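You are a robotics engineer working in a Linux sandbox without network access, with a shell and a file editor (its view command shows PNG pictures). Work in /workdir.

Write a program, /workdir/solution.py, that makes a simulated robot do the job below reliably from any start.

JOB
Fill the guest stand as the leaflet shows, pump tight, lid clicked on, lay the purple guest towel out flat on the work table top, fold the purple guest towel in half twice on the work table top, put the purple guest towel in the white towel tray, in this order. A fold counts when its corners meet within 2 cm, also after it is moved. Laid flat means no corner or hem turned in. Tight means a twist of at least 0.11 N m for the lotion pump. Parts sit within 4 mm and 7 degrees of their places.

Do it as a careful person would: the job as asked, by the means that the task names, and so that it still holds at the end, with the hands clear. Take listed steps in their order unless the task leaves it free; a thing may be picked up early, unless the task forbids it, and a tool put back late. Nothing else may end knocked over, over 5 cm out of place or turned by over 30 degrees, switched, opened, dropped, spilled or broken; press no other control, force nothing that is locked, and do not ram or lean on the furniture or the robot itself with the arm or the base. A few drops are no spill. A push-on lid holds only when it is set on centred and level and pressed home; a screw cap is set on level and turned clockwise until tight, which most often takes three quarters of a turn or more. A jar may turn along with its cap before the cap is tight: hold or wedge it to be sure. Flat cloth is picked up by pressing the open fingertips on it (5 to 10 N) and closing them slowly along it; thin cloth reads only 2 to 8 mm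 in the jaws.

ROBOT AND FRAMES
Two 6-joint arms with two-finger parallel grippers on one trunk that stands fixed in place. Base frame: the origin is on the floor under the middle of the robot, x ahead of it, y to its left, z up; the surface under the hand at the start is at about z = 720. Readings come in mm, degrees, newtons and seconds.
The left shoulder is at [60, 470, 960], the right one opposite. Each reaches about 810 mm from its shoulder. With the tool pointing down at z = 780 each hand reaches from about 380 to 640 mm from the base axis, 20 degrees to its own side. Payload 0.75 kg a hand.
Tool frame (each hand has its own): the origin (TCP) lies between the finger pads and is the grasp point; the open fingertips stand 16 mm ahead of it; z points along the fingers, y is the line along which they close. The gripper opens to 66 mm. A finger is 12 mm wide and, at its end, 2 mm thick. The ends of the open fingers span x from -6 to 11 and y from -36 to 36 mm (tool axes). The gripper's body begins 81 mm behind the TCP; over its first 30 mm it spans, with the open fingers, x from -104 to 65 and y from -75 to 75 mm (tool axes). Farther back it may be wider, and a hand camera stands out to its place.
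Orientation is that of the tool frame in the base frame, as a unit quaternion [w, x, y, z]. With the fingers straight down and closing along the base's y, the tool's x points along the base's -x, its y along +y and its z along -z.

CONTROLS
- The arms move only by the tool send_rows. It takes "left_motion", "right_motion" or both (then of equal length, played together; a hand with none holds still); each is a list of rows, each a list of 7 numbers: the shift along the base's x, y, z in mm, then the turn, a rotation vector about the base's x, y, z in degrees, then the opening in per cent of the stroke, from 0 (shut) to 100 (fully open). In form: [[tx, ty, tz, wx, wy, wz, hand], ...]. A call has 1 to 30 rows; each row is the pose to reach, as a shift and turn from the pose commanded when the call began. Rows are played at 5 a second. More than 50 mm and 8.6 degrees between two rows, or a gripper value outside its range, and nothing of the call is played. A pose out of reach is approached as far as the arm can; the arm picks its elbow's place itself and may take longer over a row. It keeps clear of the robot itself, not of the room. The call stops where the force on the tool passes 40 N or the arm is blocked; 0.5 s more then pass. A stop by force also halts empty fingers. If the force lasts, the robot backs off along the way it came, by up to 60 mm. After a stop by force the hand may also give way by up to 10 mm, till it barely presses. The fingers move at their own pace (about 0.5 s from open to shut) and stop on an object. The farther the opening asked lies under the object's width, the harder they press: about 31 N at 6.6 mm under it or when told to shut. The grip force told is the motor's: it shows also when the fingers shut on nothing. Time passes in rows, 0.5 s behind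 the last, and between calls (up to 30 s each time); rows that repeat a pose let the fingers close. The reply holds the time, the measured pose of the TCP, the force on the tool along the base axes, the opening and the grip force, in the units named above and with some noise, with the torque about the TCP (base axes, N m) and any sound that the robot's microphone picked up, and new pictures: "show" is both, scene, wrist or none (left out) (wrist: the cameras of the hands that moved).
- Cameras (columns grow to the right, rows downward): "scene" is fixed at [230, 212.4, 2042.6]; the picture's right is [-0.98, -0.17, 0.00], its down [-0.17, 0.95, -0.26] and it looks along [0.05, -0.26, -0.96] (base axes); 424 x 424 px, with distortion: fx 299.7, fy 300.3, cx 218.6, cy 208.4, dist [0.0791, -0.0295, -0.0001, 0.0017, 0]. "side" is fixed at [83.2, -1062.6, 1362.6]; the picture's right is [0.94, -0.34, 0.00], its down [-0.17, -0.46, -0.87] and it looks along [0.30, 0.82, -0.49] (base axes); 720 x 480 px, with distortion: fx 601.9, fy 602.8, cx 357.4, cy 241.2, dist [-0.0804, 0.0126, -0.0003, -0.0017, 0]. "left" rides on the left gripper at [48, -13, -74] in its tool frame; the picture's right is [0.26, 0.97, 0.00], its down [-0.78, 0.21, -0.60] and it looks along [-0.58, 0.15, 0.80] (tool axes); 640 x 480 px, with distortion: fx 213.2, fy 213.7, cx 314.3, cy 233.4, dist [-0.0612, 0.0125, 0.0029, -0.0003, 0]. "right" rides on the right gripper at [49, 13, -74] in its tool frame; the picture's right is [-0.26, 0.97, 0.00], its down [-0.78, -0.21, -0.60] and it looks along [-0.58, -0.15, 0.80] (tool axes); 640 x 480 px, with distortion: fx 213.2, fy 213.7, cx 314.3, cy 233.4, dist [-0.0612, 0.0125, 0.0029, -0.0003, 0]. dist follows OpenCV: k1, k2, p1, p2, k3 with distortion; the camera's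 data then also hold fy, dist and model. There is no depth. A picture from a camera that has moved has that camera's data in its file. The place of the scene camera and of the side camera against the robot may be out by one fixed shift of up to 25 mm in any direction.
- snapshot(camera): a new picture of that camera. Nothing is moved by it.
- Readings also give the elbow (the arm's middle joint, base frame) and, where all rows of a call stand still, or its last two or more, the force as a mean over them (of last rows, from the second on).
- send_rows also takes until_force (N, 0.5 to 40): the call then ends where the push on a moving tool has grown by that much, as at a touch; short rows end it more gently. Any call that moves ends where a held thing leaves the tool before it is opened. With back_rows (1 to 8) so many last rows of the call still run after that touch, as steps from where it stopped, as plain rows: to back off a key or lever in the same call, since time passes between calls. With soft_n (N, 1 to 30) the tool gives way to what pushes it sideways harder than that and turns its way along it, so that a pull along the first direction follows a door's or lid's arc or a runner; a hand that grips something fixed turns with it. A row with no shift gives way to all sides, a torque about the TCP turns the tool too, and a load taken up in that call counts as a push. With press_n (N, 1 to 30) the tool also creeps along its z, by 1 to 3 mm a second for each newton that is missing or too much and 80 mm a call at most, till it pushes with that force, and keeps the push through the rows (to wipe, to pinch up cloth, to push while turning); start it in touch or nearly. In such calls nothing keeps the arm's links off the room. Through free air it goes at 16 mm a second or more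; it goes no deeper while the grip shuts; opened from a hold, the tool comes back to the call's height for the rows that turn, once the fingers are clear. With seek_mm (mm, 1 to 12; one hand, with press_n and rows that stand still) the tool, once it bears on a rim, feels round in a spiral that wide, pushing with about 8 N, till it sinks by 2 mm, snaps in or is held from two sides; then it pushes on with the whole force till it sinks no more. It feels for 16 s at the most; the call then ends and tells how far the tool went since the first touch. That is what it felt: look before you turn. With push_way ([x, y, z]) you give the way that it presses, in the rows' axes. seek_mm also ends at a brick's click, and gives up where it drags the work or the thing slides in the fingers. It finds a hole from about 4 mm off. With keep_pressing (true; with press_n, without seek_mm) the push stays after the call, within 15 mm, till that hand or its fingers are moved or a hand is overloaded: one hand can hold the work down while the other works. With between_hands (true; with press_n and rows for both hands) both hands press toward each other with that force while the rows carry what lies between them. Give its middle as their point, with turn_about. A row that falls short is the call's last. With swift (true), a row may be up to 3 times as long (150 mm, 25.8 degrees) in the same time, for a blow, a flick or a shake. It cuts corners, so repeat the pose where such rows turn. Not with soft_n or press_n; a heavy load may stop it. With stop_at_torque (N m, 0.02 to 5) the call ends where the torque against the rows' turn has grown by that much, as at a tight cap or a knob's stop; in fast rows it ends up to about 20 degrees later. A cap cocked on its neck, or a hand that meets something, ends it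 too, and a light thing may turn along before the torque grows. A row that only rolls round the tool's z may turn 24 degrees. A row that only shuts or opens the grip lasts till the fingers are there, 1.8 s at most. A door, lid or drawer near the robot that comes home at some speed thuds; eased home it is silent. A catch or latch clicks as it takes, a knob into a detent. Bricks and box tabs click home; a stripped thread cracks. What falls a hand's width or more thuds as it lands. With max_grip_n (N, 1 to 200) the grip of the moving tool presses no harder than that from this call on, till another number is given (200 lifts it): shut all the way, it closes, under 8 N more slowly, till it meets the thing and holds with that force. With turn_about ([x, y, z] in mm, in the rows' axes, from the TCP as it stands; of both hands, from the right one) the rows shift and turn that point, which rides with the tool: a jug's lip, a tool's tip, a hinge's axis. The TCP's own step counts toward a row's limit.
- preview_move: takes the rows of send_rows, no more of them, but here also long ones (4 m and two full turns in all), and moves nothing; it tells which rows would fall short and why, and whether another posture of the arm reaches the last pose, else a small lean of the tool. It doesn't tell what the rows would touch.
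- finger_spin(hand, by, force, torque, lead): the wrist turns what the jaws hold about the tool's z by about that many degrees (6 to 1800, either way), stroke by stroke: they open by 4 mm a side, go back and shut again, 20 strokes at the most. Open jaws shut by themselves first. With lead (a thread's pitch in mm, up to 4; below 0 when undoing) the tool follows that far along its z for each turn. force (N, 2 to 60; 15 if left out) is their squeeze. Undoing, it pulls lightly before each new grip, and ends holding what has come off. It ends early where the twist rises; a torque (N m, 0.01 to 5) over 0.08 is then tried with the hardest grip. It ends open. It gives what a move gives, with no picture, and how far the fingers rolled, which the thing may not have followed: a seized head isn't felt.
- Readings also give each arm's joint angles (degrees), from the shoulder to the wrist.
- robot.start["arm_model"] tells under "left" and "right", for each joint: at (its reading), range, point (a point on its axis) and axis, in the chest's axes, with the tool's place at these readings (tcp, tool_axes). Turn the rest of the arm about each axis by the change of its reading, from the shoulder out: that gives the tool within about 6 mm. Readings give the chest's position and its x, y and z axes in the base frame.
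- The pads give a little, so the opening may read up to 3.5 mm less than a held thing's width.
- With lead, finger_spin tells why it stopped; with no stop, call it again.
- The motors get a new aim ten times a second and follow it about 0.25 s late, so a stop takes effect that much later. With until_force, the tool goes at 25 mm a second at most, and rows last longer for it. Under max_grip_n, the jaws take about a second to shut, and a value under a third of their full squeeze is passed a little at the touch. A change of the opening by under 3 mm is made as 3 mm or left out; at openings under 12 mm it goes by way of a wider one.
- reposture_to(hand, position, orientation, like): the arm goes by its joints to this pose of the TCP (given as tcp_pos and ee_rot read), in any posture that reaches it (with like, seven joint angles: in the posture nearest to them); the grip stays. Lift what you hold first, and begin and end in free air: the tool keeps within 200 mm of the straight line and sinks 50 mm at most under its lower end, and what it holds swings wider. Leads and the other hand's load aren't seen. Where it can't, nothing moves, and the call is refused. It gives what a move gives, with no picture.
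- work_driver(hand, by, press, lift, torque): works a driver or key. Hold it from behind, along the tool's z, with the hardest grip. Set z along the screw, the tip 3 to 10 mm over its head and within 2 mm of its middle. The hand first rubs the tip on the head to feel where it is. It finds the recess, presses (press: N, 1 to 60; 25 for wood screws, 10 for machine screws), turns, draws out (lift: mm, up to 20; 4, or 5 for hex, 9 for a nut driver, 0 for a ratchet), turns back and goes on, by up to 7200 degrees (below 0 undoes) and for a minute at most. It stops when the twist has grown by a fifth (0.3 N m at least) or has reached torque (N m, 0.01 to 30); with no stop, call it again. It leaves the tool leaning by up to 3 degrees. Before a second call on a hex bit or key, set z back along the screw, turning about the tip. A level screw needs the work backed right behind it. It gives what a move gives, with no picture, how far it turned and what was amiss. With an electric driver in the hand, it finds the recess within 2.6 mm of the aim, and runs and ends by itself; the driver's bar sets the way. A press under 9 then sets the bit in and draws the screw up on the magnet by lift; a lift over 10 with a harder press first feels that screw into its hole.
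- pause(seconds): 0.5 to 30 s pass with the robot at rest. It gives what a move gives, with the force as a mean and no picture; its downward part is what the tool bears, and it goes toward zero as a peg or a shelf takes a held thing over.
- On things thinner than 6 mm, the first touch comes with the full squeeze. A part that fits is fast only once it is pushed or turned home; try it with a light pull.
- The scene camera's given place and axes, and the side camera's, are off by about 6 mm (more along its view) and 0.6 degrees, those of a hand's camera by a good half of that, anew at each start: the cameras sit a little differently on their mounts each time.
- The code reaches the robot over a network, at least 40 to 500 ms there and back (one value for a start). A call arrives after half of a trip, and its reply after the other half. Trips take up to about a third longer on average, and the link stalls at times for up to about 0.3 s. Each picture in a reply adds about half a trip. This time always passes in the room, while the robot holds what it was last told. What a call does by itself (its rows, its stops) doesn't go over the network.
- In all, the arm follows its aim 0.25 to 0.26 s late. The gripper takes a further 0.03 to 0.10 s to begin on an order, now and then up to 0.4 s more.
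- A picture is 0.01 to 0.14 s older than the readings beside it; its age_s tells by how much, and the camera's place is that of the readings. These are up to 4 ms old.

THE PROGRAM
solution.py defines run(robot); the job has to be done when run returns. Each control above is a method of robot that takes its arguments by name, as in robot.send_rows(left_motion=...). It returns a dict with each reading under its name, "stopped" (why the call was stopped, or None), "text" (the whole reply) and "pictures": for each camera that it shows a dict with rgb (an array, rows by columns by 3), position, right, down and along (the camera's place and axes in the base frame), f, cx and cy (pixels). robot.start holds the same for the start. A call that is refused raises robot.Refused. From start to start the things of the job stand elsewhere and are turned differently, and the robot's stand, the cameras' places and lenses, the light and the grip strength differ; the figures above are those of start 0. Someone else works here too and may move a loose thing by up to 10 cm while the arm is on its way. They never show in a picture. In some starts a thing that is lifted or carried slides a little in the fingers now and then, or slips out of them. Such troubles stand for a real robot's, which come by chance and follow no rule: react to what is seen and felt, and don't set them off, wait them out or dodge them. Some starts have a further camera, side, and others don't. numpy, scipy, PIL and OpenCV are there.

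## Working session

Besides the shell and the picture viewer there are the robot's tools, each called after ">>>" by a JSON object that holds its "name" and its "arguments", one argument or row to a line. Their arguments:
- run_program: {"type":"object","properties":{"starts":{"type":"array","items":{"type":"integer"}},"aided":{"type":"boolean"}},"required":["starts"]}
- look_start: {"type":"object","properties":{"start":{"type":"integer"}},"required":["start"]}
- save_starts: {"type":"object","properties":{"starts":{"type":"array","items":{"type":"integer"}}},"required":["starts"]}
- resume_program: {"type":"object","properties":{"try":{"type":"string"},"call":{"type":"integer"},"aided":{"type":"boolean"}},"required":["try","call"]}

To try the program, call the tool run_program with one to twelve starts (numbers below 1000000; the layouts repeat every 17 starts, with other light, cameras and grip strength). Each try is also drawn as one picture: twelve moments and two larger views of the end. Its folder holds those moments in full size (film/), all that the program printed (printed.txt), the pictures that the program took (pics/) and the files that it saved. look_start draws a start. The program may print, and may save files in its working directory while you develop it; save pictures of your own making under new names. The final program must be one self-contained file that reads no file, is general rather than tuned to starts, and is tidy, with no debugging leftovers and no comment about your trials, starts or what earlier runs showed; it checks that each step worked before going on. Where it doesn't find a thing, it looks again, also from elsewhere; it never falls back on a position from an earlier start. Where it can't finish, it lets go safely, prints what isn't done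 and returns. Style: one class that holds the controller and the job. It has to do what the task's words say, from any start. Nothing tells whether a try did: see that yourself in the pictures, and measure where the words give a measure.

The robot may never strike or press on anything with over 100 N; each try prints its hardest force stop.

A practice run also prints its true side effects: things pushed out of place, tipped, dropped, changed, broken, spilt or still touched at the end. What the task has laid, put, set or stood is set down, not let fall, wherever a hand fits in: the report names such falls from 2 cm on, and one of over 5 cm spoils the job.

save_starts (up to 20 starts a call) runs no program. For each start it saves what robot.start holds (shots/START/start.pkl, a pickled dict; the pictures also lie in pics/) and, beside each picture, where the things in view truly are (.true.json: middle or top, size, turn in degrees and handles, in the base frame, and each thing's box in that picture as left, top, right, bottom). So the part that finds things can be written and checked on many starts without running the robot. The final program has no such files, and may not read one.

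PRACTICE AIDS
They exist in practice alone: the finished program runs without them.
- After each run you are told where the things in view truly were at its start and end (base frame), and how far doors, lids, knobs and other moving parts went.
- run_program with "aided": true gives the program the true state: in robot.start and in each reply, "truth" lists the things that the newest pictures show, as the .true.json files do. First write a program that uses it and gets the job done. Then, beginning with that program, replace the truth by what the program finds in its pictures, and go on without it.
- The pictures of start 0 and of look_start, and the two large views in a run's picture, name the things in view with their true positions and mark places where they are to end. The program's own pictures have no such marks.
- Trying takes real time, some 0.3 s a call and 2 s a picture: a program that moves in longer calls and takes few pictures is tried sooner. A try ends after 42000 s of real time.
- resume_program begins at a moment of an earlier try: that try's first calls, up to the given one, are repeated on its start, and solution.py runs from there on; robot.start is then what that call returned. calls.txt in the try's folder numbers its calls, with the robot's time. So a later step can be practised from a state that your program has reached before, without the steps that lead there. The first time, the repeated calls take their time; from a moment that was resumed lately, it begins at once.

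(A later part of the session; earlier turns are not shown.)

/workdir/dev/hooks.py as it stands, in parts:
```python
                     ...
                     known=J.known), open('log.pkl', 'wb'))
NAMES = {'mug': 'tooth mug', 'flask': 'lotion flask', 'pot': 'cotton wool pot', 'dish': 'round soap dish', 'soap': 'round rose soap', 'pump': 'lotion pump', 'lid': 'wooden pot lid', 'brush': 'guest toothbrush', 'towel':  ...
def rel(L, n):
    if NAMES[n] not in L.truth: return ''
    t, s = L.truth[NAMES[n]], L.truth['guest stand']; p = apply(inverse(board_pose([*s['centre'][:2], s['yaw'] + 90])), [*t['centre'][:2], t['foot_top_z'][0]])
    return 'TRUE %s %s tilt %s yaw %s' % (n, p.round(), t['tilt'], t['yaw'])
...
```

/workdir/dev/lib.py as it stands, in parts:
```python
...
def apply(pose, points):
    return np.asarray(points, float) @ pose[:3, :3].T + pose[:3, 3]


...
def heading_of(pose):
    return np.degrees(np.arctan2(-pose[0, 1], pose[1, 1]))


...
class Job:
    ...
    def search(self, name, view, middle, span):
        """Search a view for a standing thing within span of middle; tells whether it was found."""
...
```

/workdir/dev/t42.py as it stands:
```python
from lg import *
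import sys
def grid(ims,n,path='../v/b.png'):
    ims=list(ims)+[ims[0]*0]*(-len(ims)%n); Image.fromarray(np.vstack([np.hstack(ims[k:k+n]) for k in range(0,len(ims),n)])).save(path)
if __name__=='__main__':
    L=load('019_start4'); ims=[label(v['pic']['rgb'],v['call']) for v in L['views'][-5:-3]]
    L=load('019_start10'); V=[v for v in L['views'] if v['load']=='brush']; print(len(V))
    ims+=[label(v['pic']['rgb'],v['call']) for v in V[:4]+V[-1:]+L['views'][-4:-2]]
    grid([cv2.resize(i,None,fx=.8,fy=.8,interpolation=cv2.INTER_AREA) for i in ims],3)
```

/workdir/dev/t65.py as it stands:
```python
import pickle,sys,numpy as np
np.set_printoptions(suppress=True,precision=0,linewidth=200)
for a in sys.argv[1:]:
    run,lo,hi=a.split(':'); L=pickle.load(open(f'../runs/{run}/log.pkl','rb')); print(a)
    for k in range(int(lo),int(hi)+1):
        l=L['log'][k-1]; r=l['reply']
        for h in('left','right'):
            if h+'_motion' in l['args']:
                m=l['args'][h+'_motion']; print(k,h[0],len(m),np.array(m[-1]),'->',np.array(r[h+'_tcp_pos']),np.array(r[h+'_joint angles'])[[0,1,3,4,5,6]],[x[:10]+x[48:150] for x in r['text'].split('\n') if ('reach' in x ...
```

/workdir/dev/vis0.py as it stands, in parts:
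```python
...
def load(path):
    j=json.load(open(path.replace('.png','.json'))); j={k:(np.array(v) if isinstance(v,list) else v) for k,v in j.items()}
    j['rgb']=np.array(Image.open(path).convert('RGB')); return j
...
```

```bash
cd /workdir/dev; grep -n "PLACES\b" -A2 shapes.py | head -8; grep -A25 "== lid" ../runs/021_start10/log.txt | tail -22 | cut -c1-150; cat > t67.py <<'E'
from t42 import *
np.set_printoptions(suppress=True,precision=1,linewidth=200)
L=pickle.load(open('../runs/049_start23/log.pkl','rb'))
for v in [v for v in L['views'] if v['load']=='lid' and v['call']>313][:30:3]:
    T=v['truth']; l,p=T['wooden pot lid'],T['cotton wool pot']; b,q=v['stands']['pot']
    print(v['call'],'true',np.subtract(l['centre'],p['centre']),l['foot_top_z'],l['tilt'],'est',(v['pose']@v['in_hand'])[:3,3]-apply(v['boards'][b],q),round(heading_of(v['pose'])),round(np.degrees(np.arccos(-v['pose'][2,2]))))
E
python t67.py
```

```text
25:PLACES = {'mug': ('mug', 0), 'flask': ('flask', 0), 'pump': ('flask', 33), 'pot': ('pot', 0), 'dish': ('dish', 0),
26-          'lid': ('pot', 32), 'soap': ('dish', 19)}       # the well, and how far over its floor the thing's foot belongs
27-SOCKET, SOCKET_DEPTH = np.array([36.1, -74.0, 50.0]), 38.0
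    load 1 0.93 [ 3.1 -0.  27.8] [-1.3  0.9]
    load 1 0.98 [ 3.2  0.  27.6] [-0.4  0.4]
    load 1 0.93 [ 3.1 -0.  27.8] [-0.4 -0.2]
    load 1 1.0 [ 3.1 -0.  27.7] [-0.  -0.1]
    load 1 0.98 [ 3.2  0.  27.7] [-0.1  0.1]
    load 1 1.0 [ 3.2  0.  27.6] [-0.1 -0.1]
  aligned 5 [ 0.2 -1.   0.2]
  lowered 1.1435446417997355 [ 0.2  0.6 -0.9] [0.7, 0.1, 2.1]
  seated [-0.1  0.4 -0.8] [-3.5, 0.2, -0.7]
    press [ 0.1  0.6 -0. ] [2.4, 0.0, 13.2] -1.925986632550007 ['heard: snap']
  lid 12 [0.4 0.5 0.3] heard: snap
TRUE lid [-32. -51.  42.] tilt 0 yaw -92.0
== soap 257 525.8
    load 1 0.92 [ 1.  -0.1 25.2] [-0.2 -0.7]
    load 1 1.0 [ 0.6 -0.4 25.7] [-0.4  0.2]
    load 1 0.97 [ 0.5 -0.4 25.8] [ 0.2 -0.1]
    load 1 1.0 [ 0.5 -0.4 25.7] [-0.   0.2]
    load 1 1.0 [ 0.5 -0.3 25.7] [ 0.  -0.1]
  aligned 4 [ 0.4 -0.7  0.7]
  lowered -0.5809736959953398 [-0.9 -0.8 -0.6] [-3.4, -1.5, -1.4]
  seated [ 0.8 -0.3 -0.9] [4.3, 1.3, -0.3]
TRUE soap [-33.  42.  29.] tilt 0 yaw -100.0
319 true [-2.  0. 50.] [787.0, 813.0] 1 est [-0.6  0.8 57.6] 30 9
322 true [-2.  0. 35.] [773.0, 798.0] 1 est [-0.8  0.5 43.9] 30 9
326 true [-1.  0. 36.] [773.0, 798.0] 1 est [ 0.2 -0.6 44.3] 30 11
330 true [-4. -1. 36.] [773.0, 798.0] 1 est [-1.6 -0.6 44.3] 30 11
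333 true [-1.  0. 37.] [774.0, 799.0] 0 est [ 1.5  0.6 45.2] 30 11
337 true [-2.  1. 35.] [773.0, 798.0] 1 est [-0.1  0.6 44. ] 30 13
341 true [-6.  0. 35.] [773.0, 798.0] 0 est [-2.8 -1.4 43.9] 30 13
345 true [-2.  2. 36.] [774.0, 798.0] 0 est [ 0.8  1.3 44.2] 30 13
349 true [ 0.  3. 37.] [774.0, 799.0] 1 est [ 3.5  1.9 45. ] 30 13
352 true [-6.  1. 34.] [772.0, 796.0] 0 est [-2.9  0.1 42.8] 30 14
```

```bash
cd /workdir/dev; cat > ss.py <<'E'
import sys,re,glob
# compact stand summary
for d in sorted(glob.glob('../runs/%s_*'%sys.argv[1])):
    out=[]; t0=None
    for l in open(d+'/log.txt').read().split('\n'):
        w=l.split() or ['']
        if w[0]=='==':
            if 'towel' in l: out.append('| towel'+w[-2]+w[-1][:-2]); break
            out.append('| '+(w[3] if w[2]=='the' else w[1])+w[-2]+w[-1][:-2])
        elif w[0]=='lowered': out.append('%.0f'%float(w[1]))
        elif w[0]=='seated': out[-1]+='!'
        elif w[0]=='sought': out.append('seek'+''.join(w[1:2]))
        elif w[0]=='head': out.append('H')
        elif w[0]=='turn': out[-1]+='T' if w[-1]=='True' or float(w[-2])>.16 else 't'
        elif w[0]=='lid': out.append('P'+w[1]+('snap' if 'heard' in l else ''))
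        elif w[0]=='gap': out.append('G')
        elif w[0]=='check' and w[1]=='again': out.append('AGAIN'+w[-1])
        elif w[0]=='STOP' and 'torque' not in l: out.append('STOP'+w[1]+':'+(re.search(r'\(row \d+: ([^;(]*)',l) or re.search(r'\): ([^;]*)',l) or re.search('()',l)).group(1)[:28])
        elif w[0]=='NOTE' or 'Error' in w[0]: out.append(l[:70])
    print(d.split('_')[-1],' '.join(out))
    for l in open(d+'/log.txt'):
        if l.startswith('STAND'): print('   ',re.sub(r"[.']0?| +(?= )|tilt 0 ",'',l.strip()))
E
python ss.py 049; grep -A14 "== stand the dish" ../runs/049_start23/log.txt | grep -v load | cut -c1-100;  grep "lowered" ../runs/049_start23/log.txt | sed -n '14,22p' | cut -c1-100; sed -n '/== screw/,/== turn the noz/p' ../runs/049_start30/log.txt | grep -v press | cut -c1-150 | head -40
```

```text
start17 | things(0)0 | mug(3)7 -1! | flask(20)35 -1! | pump(36)66 -1!t | pump(58)121
start18 | things(0)0 | mug(2)6 -1! | flask(16)33 7 -1! | pump(40)77 -2!t | pump(63)137 Htttt Htttt HtTTT | nozzle(117)299 H | toothbrush(130)330 -0! | bristles(163)446 G | lid(179)525 | pot(190)552 -0! | dish(206)586 -1! | lid(221)615 7 7 7 7 7 7 8 8 NOTE the lid would not go into its place 279 7 8 7 7 7 7 7 7 NOTE the lid would not go into its place 337 STOP349:the force on the tool change 7 7
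start19 | things(0)0 | mug(4)10 -1! | flask(18)39 8 0!
start21 | things(0)0 | mug(2)6 0! | flask(19)37 8 -0! | pump(41)79 -2!t | pump(69)179 Htttt Htttt Htttt
start22 | things(0)0 | mug(2)6 -2! | flask(17)32 -1! | pump(34)64 -1!t | pump(60)160 Htttt H H Htttt Ht STOP110:the force on the tool passedTTT HTTT | nozzle(145)396
start23 | things(0)0 | mug(3)8 2! | flask(19)40 -1! | pump(35)81 -2!t | pump(65)186 Htttt Htttt Htttt HTTT | nozzle(132)394 H | toothbrush(141)412 1! | bristles(171)567 G G G | lid(213)721 | pot(225)750 -1! | dish(239)782 4! 7 9 8 7 7 4! 7 NOTE the dish would not go into its place 294 -1! | lid(313)931 7 8 7 7 7 7 7 7 NOTE the lid would not go into its place 361 STOP372:the force on the tool change 7 7 7 7 7 7 7 7 NOTE the lid would not go into its place 423 7 7 7 8 7 7 7 7 NOTE the lid would not go into its place 478 8 8 8 8 8 7 7 7 NOTE given up the lid would not go into its place
start24 | things(0)0 | mug(2)6 -1! | flask(17)33 7 -1! | pump(37)70 -3!t | pump(63)130
start26 | things(0)0 | mug(3)7 -1! | flask(17)33 9 -1! | pump(34)69 -1!t | pump(61)131 Htttt Htttt Htttt HTTT | nozzle(124)318 | toothbrush(125)318 0! | bristles(157)433 G | lid(172)545 STOP175:the force on the tool change | pot(188)584 -1! | dish(201)611 6 4! 1! -1! | lid(234)682
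start27 | things(0)0 | mug(3)8 -2! | flask(19)43 -2! | pump(36)84 -6!t | pump(62)188 Htttt Htttt HtTTT | nozzle(118)371 H H | toothbrush(138)477 0! | bristles(172)575 STOP179:the force on the tool change G | lid(197)648
start3 | things(0)0 | mug(2)5 0! | flask(18)34 -2! | pump(35)70
start30 | things(0)0 | mug(4)11 -2! | flask(19)41 8 -1! | pump(40)82 -1!t | pump(68)182 Htttt Ht STOP98:the force on the tool passedTtt Htttt HttT STOP137:the force on the tool passedT STOP140:the force on the tool passed H STOP155:the force on the tool passedT STOP157:the force on the tool passedtT STOP161:the force on the tool passedT STOP164:the force on the tool passedtt H STOP178:the force on the tool passedtttt H STOP195:the force on the tool passedtT STOP199:the force on the tool passedtt NOTE the pump would not get tight 204 HTTT | nozzle(229)724 H | toothbrush(240)743 5 -0! | bristles(285)851 G | lid(296)887 STOP311:joint 6 at its end  | pot(311)971 STOP312:joint 6 at its end  STOP313:the arm can't take that pose NOTE the right arm was stopped: the way is out of reach 313 STOP314:the arm can't take that pose STOP315:joint 6 at its end  NOTE the right arm was stopped: the way is out of reach 315 10 8 7 7 8 8 8 8 NOTE the pot would not go into its place 381 STOP386:the force on the tool passed STOP391:joint 6 at its end  STOP392:joint 6 at its end  NOTE given up the right arm was stopped: the way is out of reach STOP394:joint 4 at its end 
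start33 | things(0)0 | mug(2)6 -2! | flask(15)32 -1! | pump(32)66 -5!t | pump(59)164 Htttt Htttt Htttt H HTTT | nozzle(132)378 H | toothbrush(142)397
== stand the dish in its well (239) 782.9
  aligned 2 [-0.4  0.3  1.1]
  lowered 3.704947292125439 [1.7 0.6 9.7] [-2.4, -0.9, 3.1]
  seated [0.  0.4 6.5] [-6.8, -1.3, 13.1]
  aligned 5 [ 0.6 -0.1 -1.9]
  lowered 7.462275230134992 [ 0.8  0.4 13.5] [-11.6, -2.8, 7.2]
  lowered -0.5611863676068651 [-1.  -0.4  5.4] [-1.4, -0.7, -2.1]
  lowered 6.754478306284568 [2.7 0.5 4.8] [-7.7, -1.0, 5.5]
  lowered 7.520968239656554 [1.8 0.7 5.5] [-8.9, -0.4, 9.1]
  lowered 6.662272815385904 [ 1.8 -1.3  4.7] [-5.4, -0.3, 6.6]
  lowered 7.177579081427098 [1.9 0.1 5.2] [-6.0, -0.7, 10.9]
  lowered 7.07289420654547 [1.7 0.3 5.1] [-2.3, -0.6, 8.6]
  lowered 7.174950507879316 [1.7 0.7 5.2] [-7.6, 0.9, 6.6]
  lowered 7.207786368885536 [1.9 0.5 5.2] [-4.2, 0.5, 8.3]
  lowered 6.864441899257031 [ 1.1 -0.5  4.9] [-5.7, -1.0, 7.5]
== screw the pump tight (68) 182.4
  pump seen 0.6 [-3.3  0.6 38.9] TRUE pump [34. 72. 48.] tilt 0 yaw 121.0 TRUE flask [29. 70. 10.] tilt 0 yaw 144.0
  pump seen 0.82 [-0.6  0.9 36.2] TRUE pump [34. 72. 48.] tilt 0 yaw 121.0 TRUE flask [29. 70. 10.] tilt 0 yaw 144.0
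  head 16.5 [-0.3  0.1 88.5]
  turn -8 [ 0.4  0.6 35.4] [-2.7, -0.8, 10.2] 0.01 False
  turn -57 [ 0.5 -0.5 34.7] [-1.8, -0.8, 10.5] 0.03 False
  turn -107 [ 0.8  0.8 34.2] [-3.2, -0.6, 12.7] 0.04 False
  turn -150 [ 2.2  1.2 33.9] [-0.8, 1.1, 12.4] 0.06 False
  pump seen 0.51 [-1.2  0.8 33.5] TRUE pump [25. 69. 47.] tilt 0 yaw -70.0 TRUE flask [30. 70. 10.] tilt 0 yaw 139.0
  pump seen 0.43 [-0.6  0.5 33. ] TRUE pump [25. 69. 47.] tilt 0 yaw -70.0 TRUE flask [30. 70. 10.] tilt 0 yaw 139.0
  pump seen 0.8 [ 0.   1.  35.1] TRUE pump [25. 69. 47.] tilt 0 yaw -70.0 TRUE flask [30. 70. 10.] tilt 0 yaw 139.0
  head 16.5 [-0.5  0.7 85.5]
  turn -19 [ 3.5  0.6 34. ] [1.1, 0.2, 25.7] 0.0 False
  STOP 98 stopped in row 8 (right hand): the force on the tool passed its limit at 40 N (the readings are from after the stop); the commanded pose is 
  turn -44 [ 3.7  1.5 34.8] [-2.6, -0.3, 6.5] 0.03 True
  turn -94 [ 2.4  1.  33.8] [-0.5, 0.6, 18.2] -0.03 False
  turn -144 [ 2.2  1.4 33.1] [0.8, -0.5, 19.8] 0.06 False
  pump seen 0.34 [-0.1  0.6 34.3] TRUE pump [36. 73. 45.] tilt 0 yaw 116.0 TRUE flask [31. 70. 10.] tilt 0 yaw 137.0
  pump seen 0.39 [ 0.2  0.7 34.4] TRUE pump [36. 73. 45.] tilt 0 yaw 116.0 TRUE flask [31. 70. 10.] tilt 0 yaw 137.0
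  pump seen 0.78 [ 0.1  0.9 34.6] TRUE pump [36. 73. 45.] tilt 0 yaw 116.0 TRUE flask [31. 70. 10.] tilt 0 yaw 137.0
  head 16.5 [ 1.2  0.8 85.3]
  turn -13 [ 2.7  0.2 32.6] [-3.5, 0.5, 21.2] 0.05 False
  turn -63 [ 3.   0.5 32.4] [-3.4, 0.2, 22.8] 0.09 False
  turn -113 [ 2.5  1.6 31.8] [1.4, -0.4, 25.4] 0.03 False
  turn -150 [ 3.1  1.8 31.3] [0.5, 0.2, 25.2] 0.02 False
  pump seen 0.9 [-0.8  0.1 34.7] TRUE pump [25. 70. 44.] tilt 0 yaw -70.0 TRUE flask [30. 71. 10.] tilt 0 yaw 135.0
  pump seen 0.7 [ 0.3  0.  36.4] TRUE pump [25. 70. 44.] tilt 0 yaw -70.0 TRUE flask [30. 71. 10.] tilt 0 yaw 135.0
  pump seen 0.84 [-0.   0.8 33.9] TRUE pump [25. 70. 44.] tilt 0 yaw -70.0 TRUE flask [30. 71. 10.] tilt 0 yaw 135.0
  head 16.5 [ 0.4  0.4 83.2]
  turn -17 [ 4.3  0.  32.3] [0.5, 0.9, 23.5] 0.09 False
  turn -65 [ 3.7 -1.6 32.2] [-0.8, -1.1, 23.9] 0.12 False
  turn -114 [ 2.1 -2.2 32.1] [-5.0, -3.0, 28.5] 0.33 False
  STOP 137 stopped in row 9 (right hand): the force on the tool passed its limit at 47 N (the readings are from after the stop); the commanded pose is
  turn -150 [-0.4 -1.7 33.6] [-8.7, -0.6, 4.3] 0.18 False
  STOP 140 stopped in row 9 (right hand): the force on the tool passed its limit at 50 N (the readings are from after the stop); the commanded pose is
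  pump seen 0.7 [-1.1 -0.1 35.1] TRUE pump [34. 76. 43.] tilt 0 yaw 147.0 TRUE flask [31. 71. 10.] tilt 0 yaw 63.0
  pump seen 0.67 [-1.1 -0.1 36.3] TRUE pump [34. 76. 43.] tilt 0 yaw 147.0 TRUE flask [31. 71. 10.] tilt 0 yaw 63.0
  pump seen 0.8 [-0.2  0.4 34.9] TRUE pump [34. 76. 43.] tilt 0 yaw 147.0 TRUE flask [31. 71. 10.] tilt 0 yaw 63.0
  head 16.5 [-0.5 -0.4 85.9]
  STOP 155 stopped in row 3 (right hand): the force on the tool passed its limit at 40 N (the readings are from after the stop); the commanded pose is
```

```bash
cd /workdir/dev; python t65.py 049_start30:306:313 | cut -c1-200; python - <<'E'
import pickle,numpy as np
for run,hi in (('049_start23',239),('046_start8',155)):
    L=pickle.load(open(f'/workdir/runs/{run}/log.pkl','rb'))['log'][:hi]
    rows=sum(len(l['args'].get('right_motion',l['args'].get('left_motion',[]))) for l in L); n=sum(l['name']=='send_rows' for l in L)
    print(run,[l['reply'].get('time') for l in L if l['reply'].get('time')][-1],'rows s',rows/5,'calls',n,'pics',sum(len(l['reply']['pictures']) for l in L))
L=pickle.load(open(f'/workdir/runs/049_start23/log.pkl','rb'))['log']; t=0
for k,l in enumerate(L[:213]):
    r=l['reply']
    if r.get('time'):
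        n=len(l['args'].get('right_motion',[])); ex=r['time']-t-n/5-.5; t=r['time']
        if ex>2.5: print((k+1,n,round(ex,1)),end=' ')
E
sed -n '/== stand the dish/,/== click/p' ../runs/049_start23/log.txt | awk '/aligned/{print p; print} /lowered|seated/{print} {p=$0}' | cut -c1-90 | paste - - - | head -12
```

```text
049_start30:306:313
306 r 20 [-103.   38.  -10.    3.   -7.  -81.    2.] -> [ 323. -506.  764.] [  4.  14. 150. -82.  17. 137.] 
307 r 6 [ 6.  5. -0.  2. -2.  0.  2.] -> [ 329. -503.  764.] [  4.  14. 150. -89.  15. 144.] 
308 r 8 [ 2.  4. -9.  1. -0.  1.  2.] -> [ 337. -502.  758.] [   4.   16.  149. -101.   15.  156.] 
309 r 2 [27. -8. 12. -1. -8. -3.  2.] -> [ 357. -506.  767.] [   4.   16.  149. -118.   18.  175.] 
310 r 5 [ 0.  0.  0.  0.  0.  0. 40.] -> [ 358. -506.  767.] [   4.   16.  149. -117.   19.  175.] 
311 r 5 [20. -5. 39. -1. -7. -2. 40.] -> [ 358. -507.  767.] [   4.   16.  149. -116.   18.  174.] ['right hande arm can: row 1 (row 1: joint 6 at its end (1 is at the shoulder); short by 25.0 mm and 
312 r 19 [-69. -42.  28. -16.  13.  89.  69.] -> [ 340. -520.  805.] [  -9.    2.  154. -156.    5.  170.] ['right hande arm can: row 9 (row 9: joint 6 at its end (1 is at the shoulder); short by 5.0 
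313 r 5 [-7. -1. 42. -0.  1. -0. 94.] -> [ 338. -521.  818.] [ -10.   -1.  154. -152.    2.  165.] ["right hande arm can: row 2 (row 2: the arm can't take that pose from this posture; short by 13.0 mm
049_start23 782.9 rows s 340.6 calls 233 pics 80
046_start8 438.9 rows s 289.8 calls 129 pics 95
(25, 6, 5.3) (63, 2, 30.2) (120, 13, 30.8) (144, 5, 2.9) (145, 3, 12.1) (147, 3, 5.7) (148, 6, 19.0) (149, 12, 30.3) (160, 6, 5.8) (202, 22, 13.6) (203, 3, 30.3)     load 1 0.93 [ 0.2 -0.  29.6] [0.1 0. ]	  aligned 2 [-0.4  0.3  1.1]	  lowered 3.704947292125439 [1.7 0.6 9.7] [-2.4, -0.9, 3.1]
  seated [0.  0.4 6.5] [-6.8, -1.3, 13.1]	    load 1 0.84 [-5.8 -0.1 27.8] [-0.2 -0.1]	  aligned 5 [ 0.6 -0.1 -1.9]
  lowered 7.462275230134992 [ 0.8  0.4 13.5] [-11.6, -2.8, 7.2]	    load 1 0.82 [-5.5 -0.2 27.9] [-0.1  0.2]	  aligned 3 [-0.3  0.4 -1.2]
  lowered 8.88718989857955 [ 0.8  1.5 14.9] [-3.5, -0.4, 9.3]	    load 1 0.85 [-5.6 -0.1 27.8] [ 0.  -0.2]	  aligned 5 [ 0.7 -0.6  3.2]
  lowered 8.357275288109236 [ 2.3  0.5 14.4] [-3.7, -0.6, 8.8]	    load 1 0.83 [-5.6 -0.1 27.8] [-0.1  0.1]	  aligned 5 [-1.2  0.   0.1]
  lowered 7.138113564964556 [ 0.4  0.7 13.1] [-3.2, -1.9, 8.9]	    load 1 0.89 [-4.9 -0.  27.9] [-0.1  0.1]	  aligned 4 [-0.4 -0.2  0.8]
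  lowered 7.273824978709399 [ 0.2  0.3 13.3] [0.5, 1.3, 7.3]	    load 1 0.9 [-4.7 -0.  27.8] [-0.1 -0. ]	  aligned 4 [-0.2  0.5 -1. ]
  lowered 3.8724534732813254 [0.6 0.5 9.9] [-3.2, -1.6, 0.6]	  seated [1.7 0.7 7.6] [-11.5, -2.7, 9.3]	    load 1 0.89 [-4.8 -0.  27.9] [-0.  -0.1]
  aligned 1 [-0.4  0.4  0.7]	  lowered 7.372424388321974 [ 1.7  0.9 13.4] [-3.9, 0.0, 6.6]	    load 1 0.86 [ 2.6 -0.1 30.3] [-0.1  0.1]
  aligned 2 [-0.3 -0.1  0.6]	  lowered -0.5611863676068651 [-1.  -0.4  5.4] [-1.4, -0.7, -2.1]	  seated [-0.   0.1 -0.5] [-3.4, 0.1, 2.9]
```

```bash
cd /workdir; ls dev | head -150; wc -l dev/{core,arms,shapes,things,cloth,job_base,job_stand,job_towel,job_main}.py; free -m; nproc
```

```text
arms.py
both.sh
build.py
cloth.py
core.py
dv.py
e1.py
e10.py
e11.py
e12.py
e13.py
e14.py
e15.py
e2.py
e20.py
e3.py
e4.py
e5.py
e6.py
e7.py
e8.py
e9.py
ed.py
hooks.py
job_base.py
job_main.py
job_stand.py
job_towel.py
job_towel_old.txt
lg.py
lib.py
mock.py
mount.pkl
p1.py
p2.py
p3.py
p4.py
replay.py
shapes.py
sm.py
ss.py
stops.py
t1.py
t10.py
t11.py
t12.py
t13.py
t14.py
t15.py
t16.py
t17.py
t18.py
t19.py
t2.py
t20.py
t21.py
t22.py
t23.py
t24.py
t25.py
t26.py
t27.py
t28.py
t29.py
t3.py
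t30.py
t31.py
t32.py
t33.py
t34.py
t35.py
t36.py
t37.py
t38.py
t39.py
t4.py
t40.py
t41.py
t42.py
t43.py
t44.py
t45.py
t46.py
t47.py
t48.py
t49.py
t5.py
t50.py
t51.py
t52.py
t53.py
t54.py
t55.py
t56.py
t57.py
t58.py
t59.py
t6.py
t60.py
t61.py
t62.py
t63.py
t64.py
t65.py
t66.py
t67.py
t7.py
t8.py
t9.py
things.py
vis0.py
   214 dev/core.py
    91 dev/arms.py
    84 dev/shapes.py
   221 dev/things.py
   124 dev/cloth.py
   285 dev/job_base.py
   648 dev/job_stand.py
   458 dev/job_towel.py
    62 dev/job_main.py
  2187 total
               total        used        free      shared  buff/cache   available
Mem:            3984         353        3528          13         325        3631
Swap:              0           0           0
2
```

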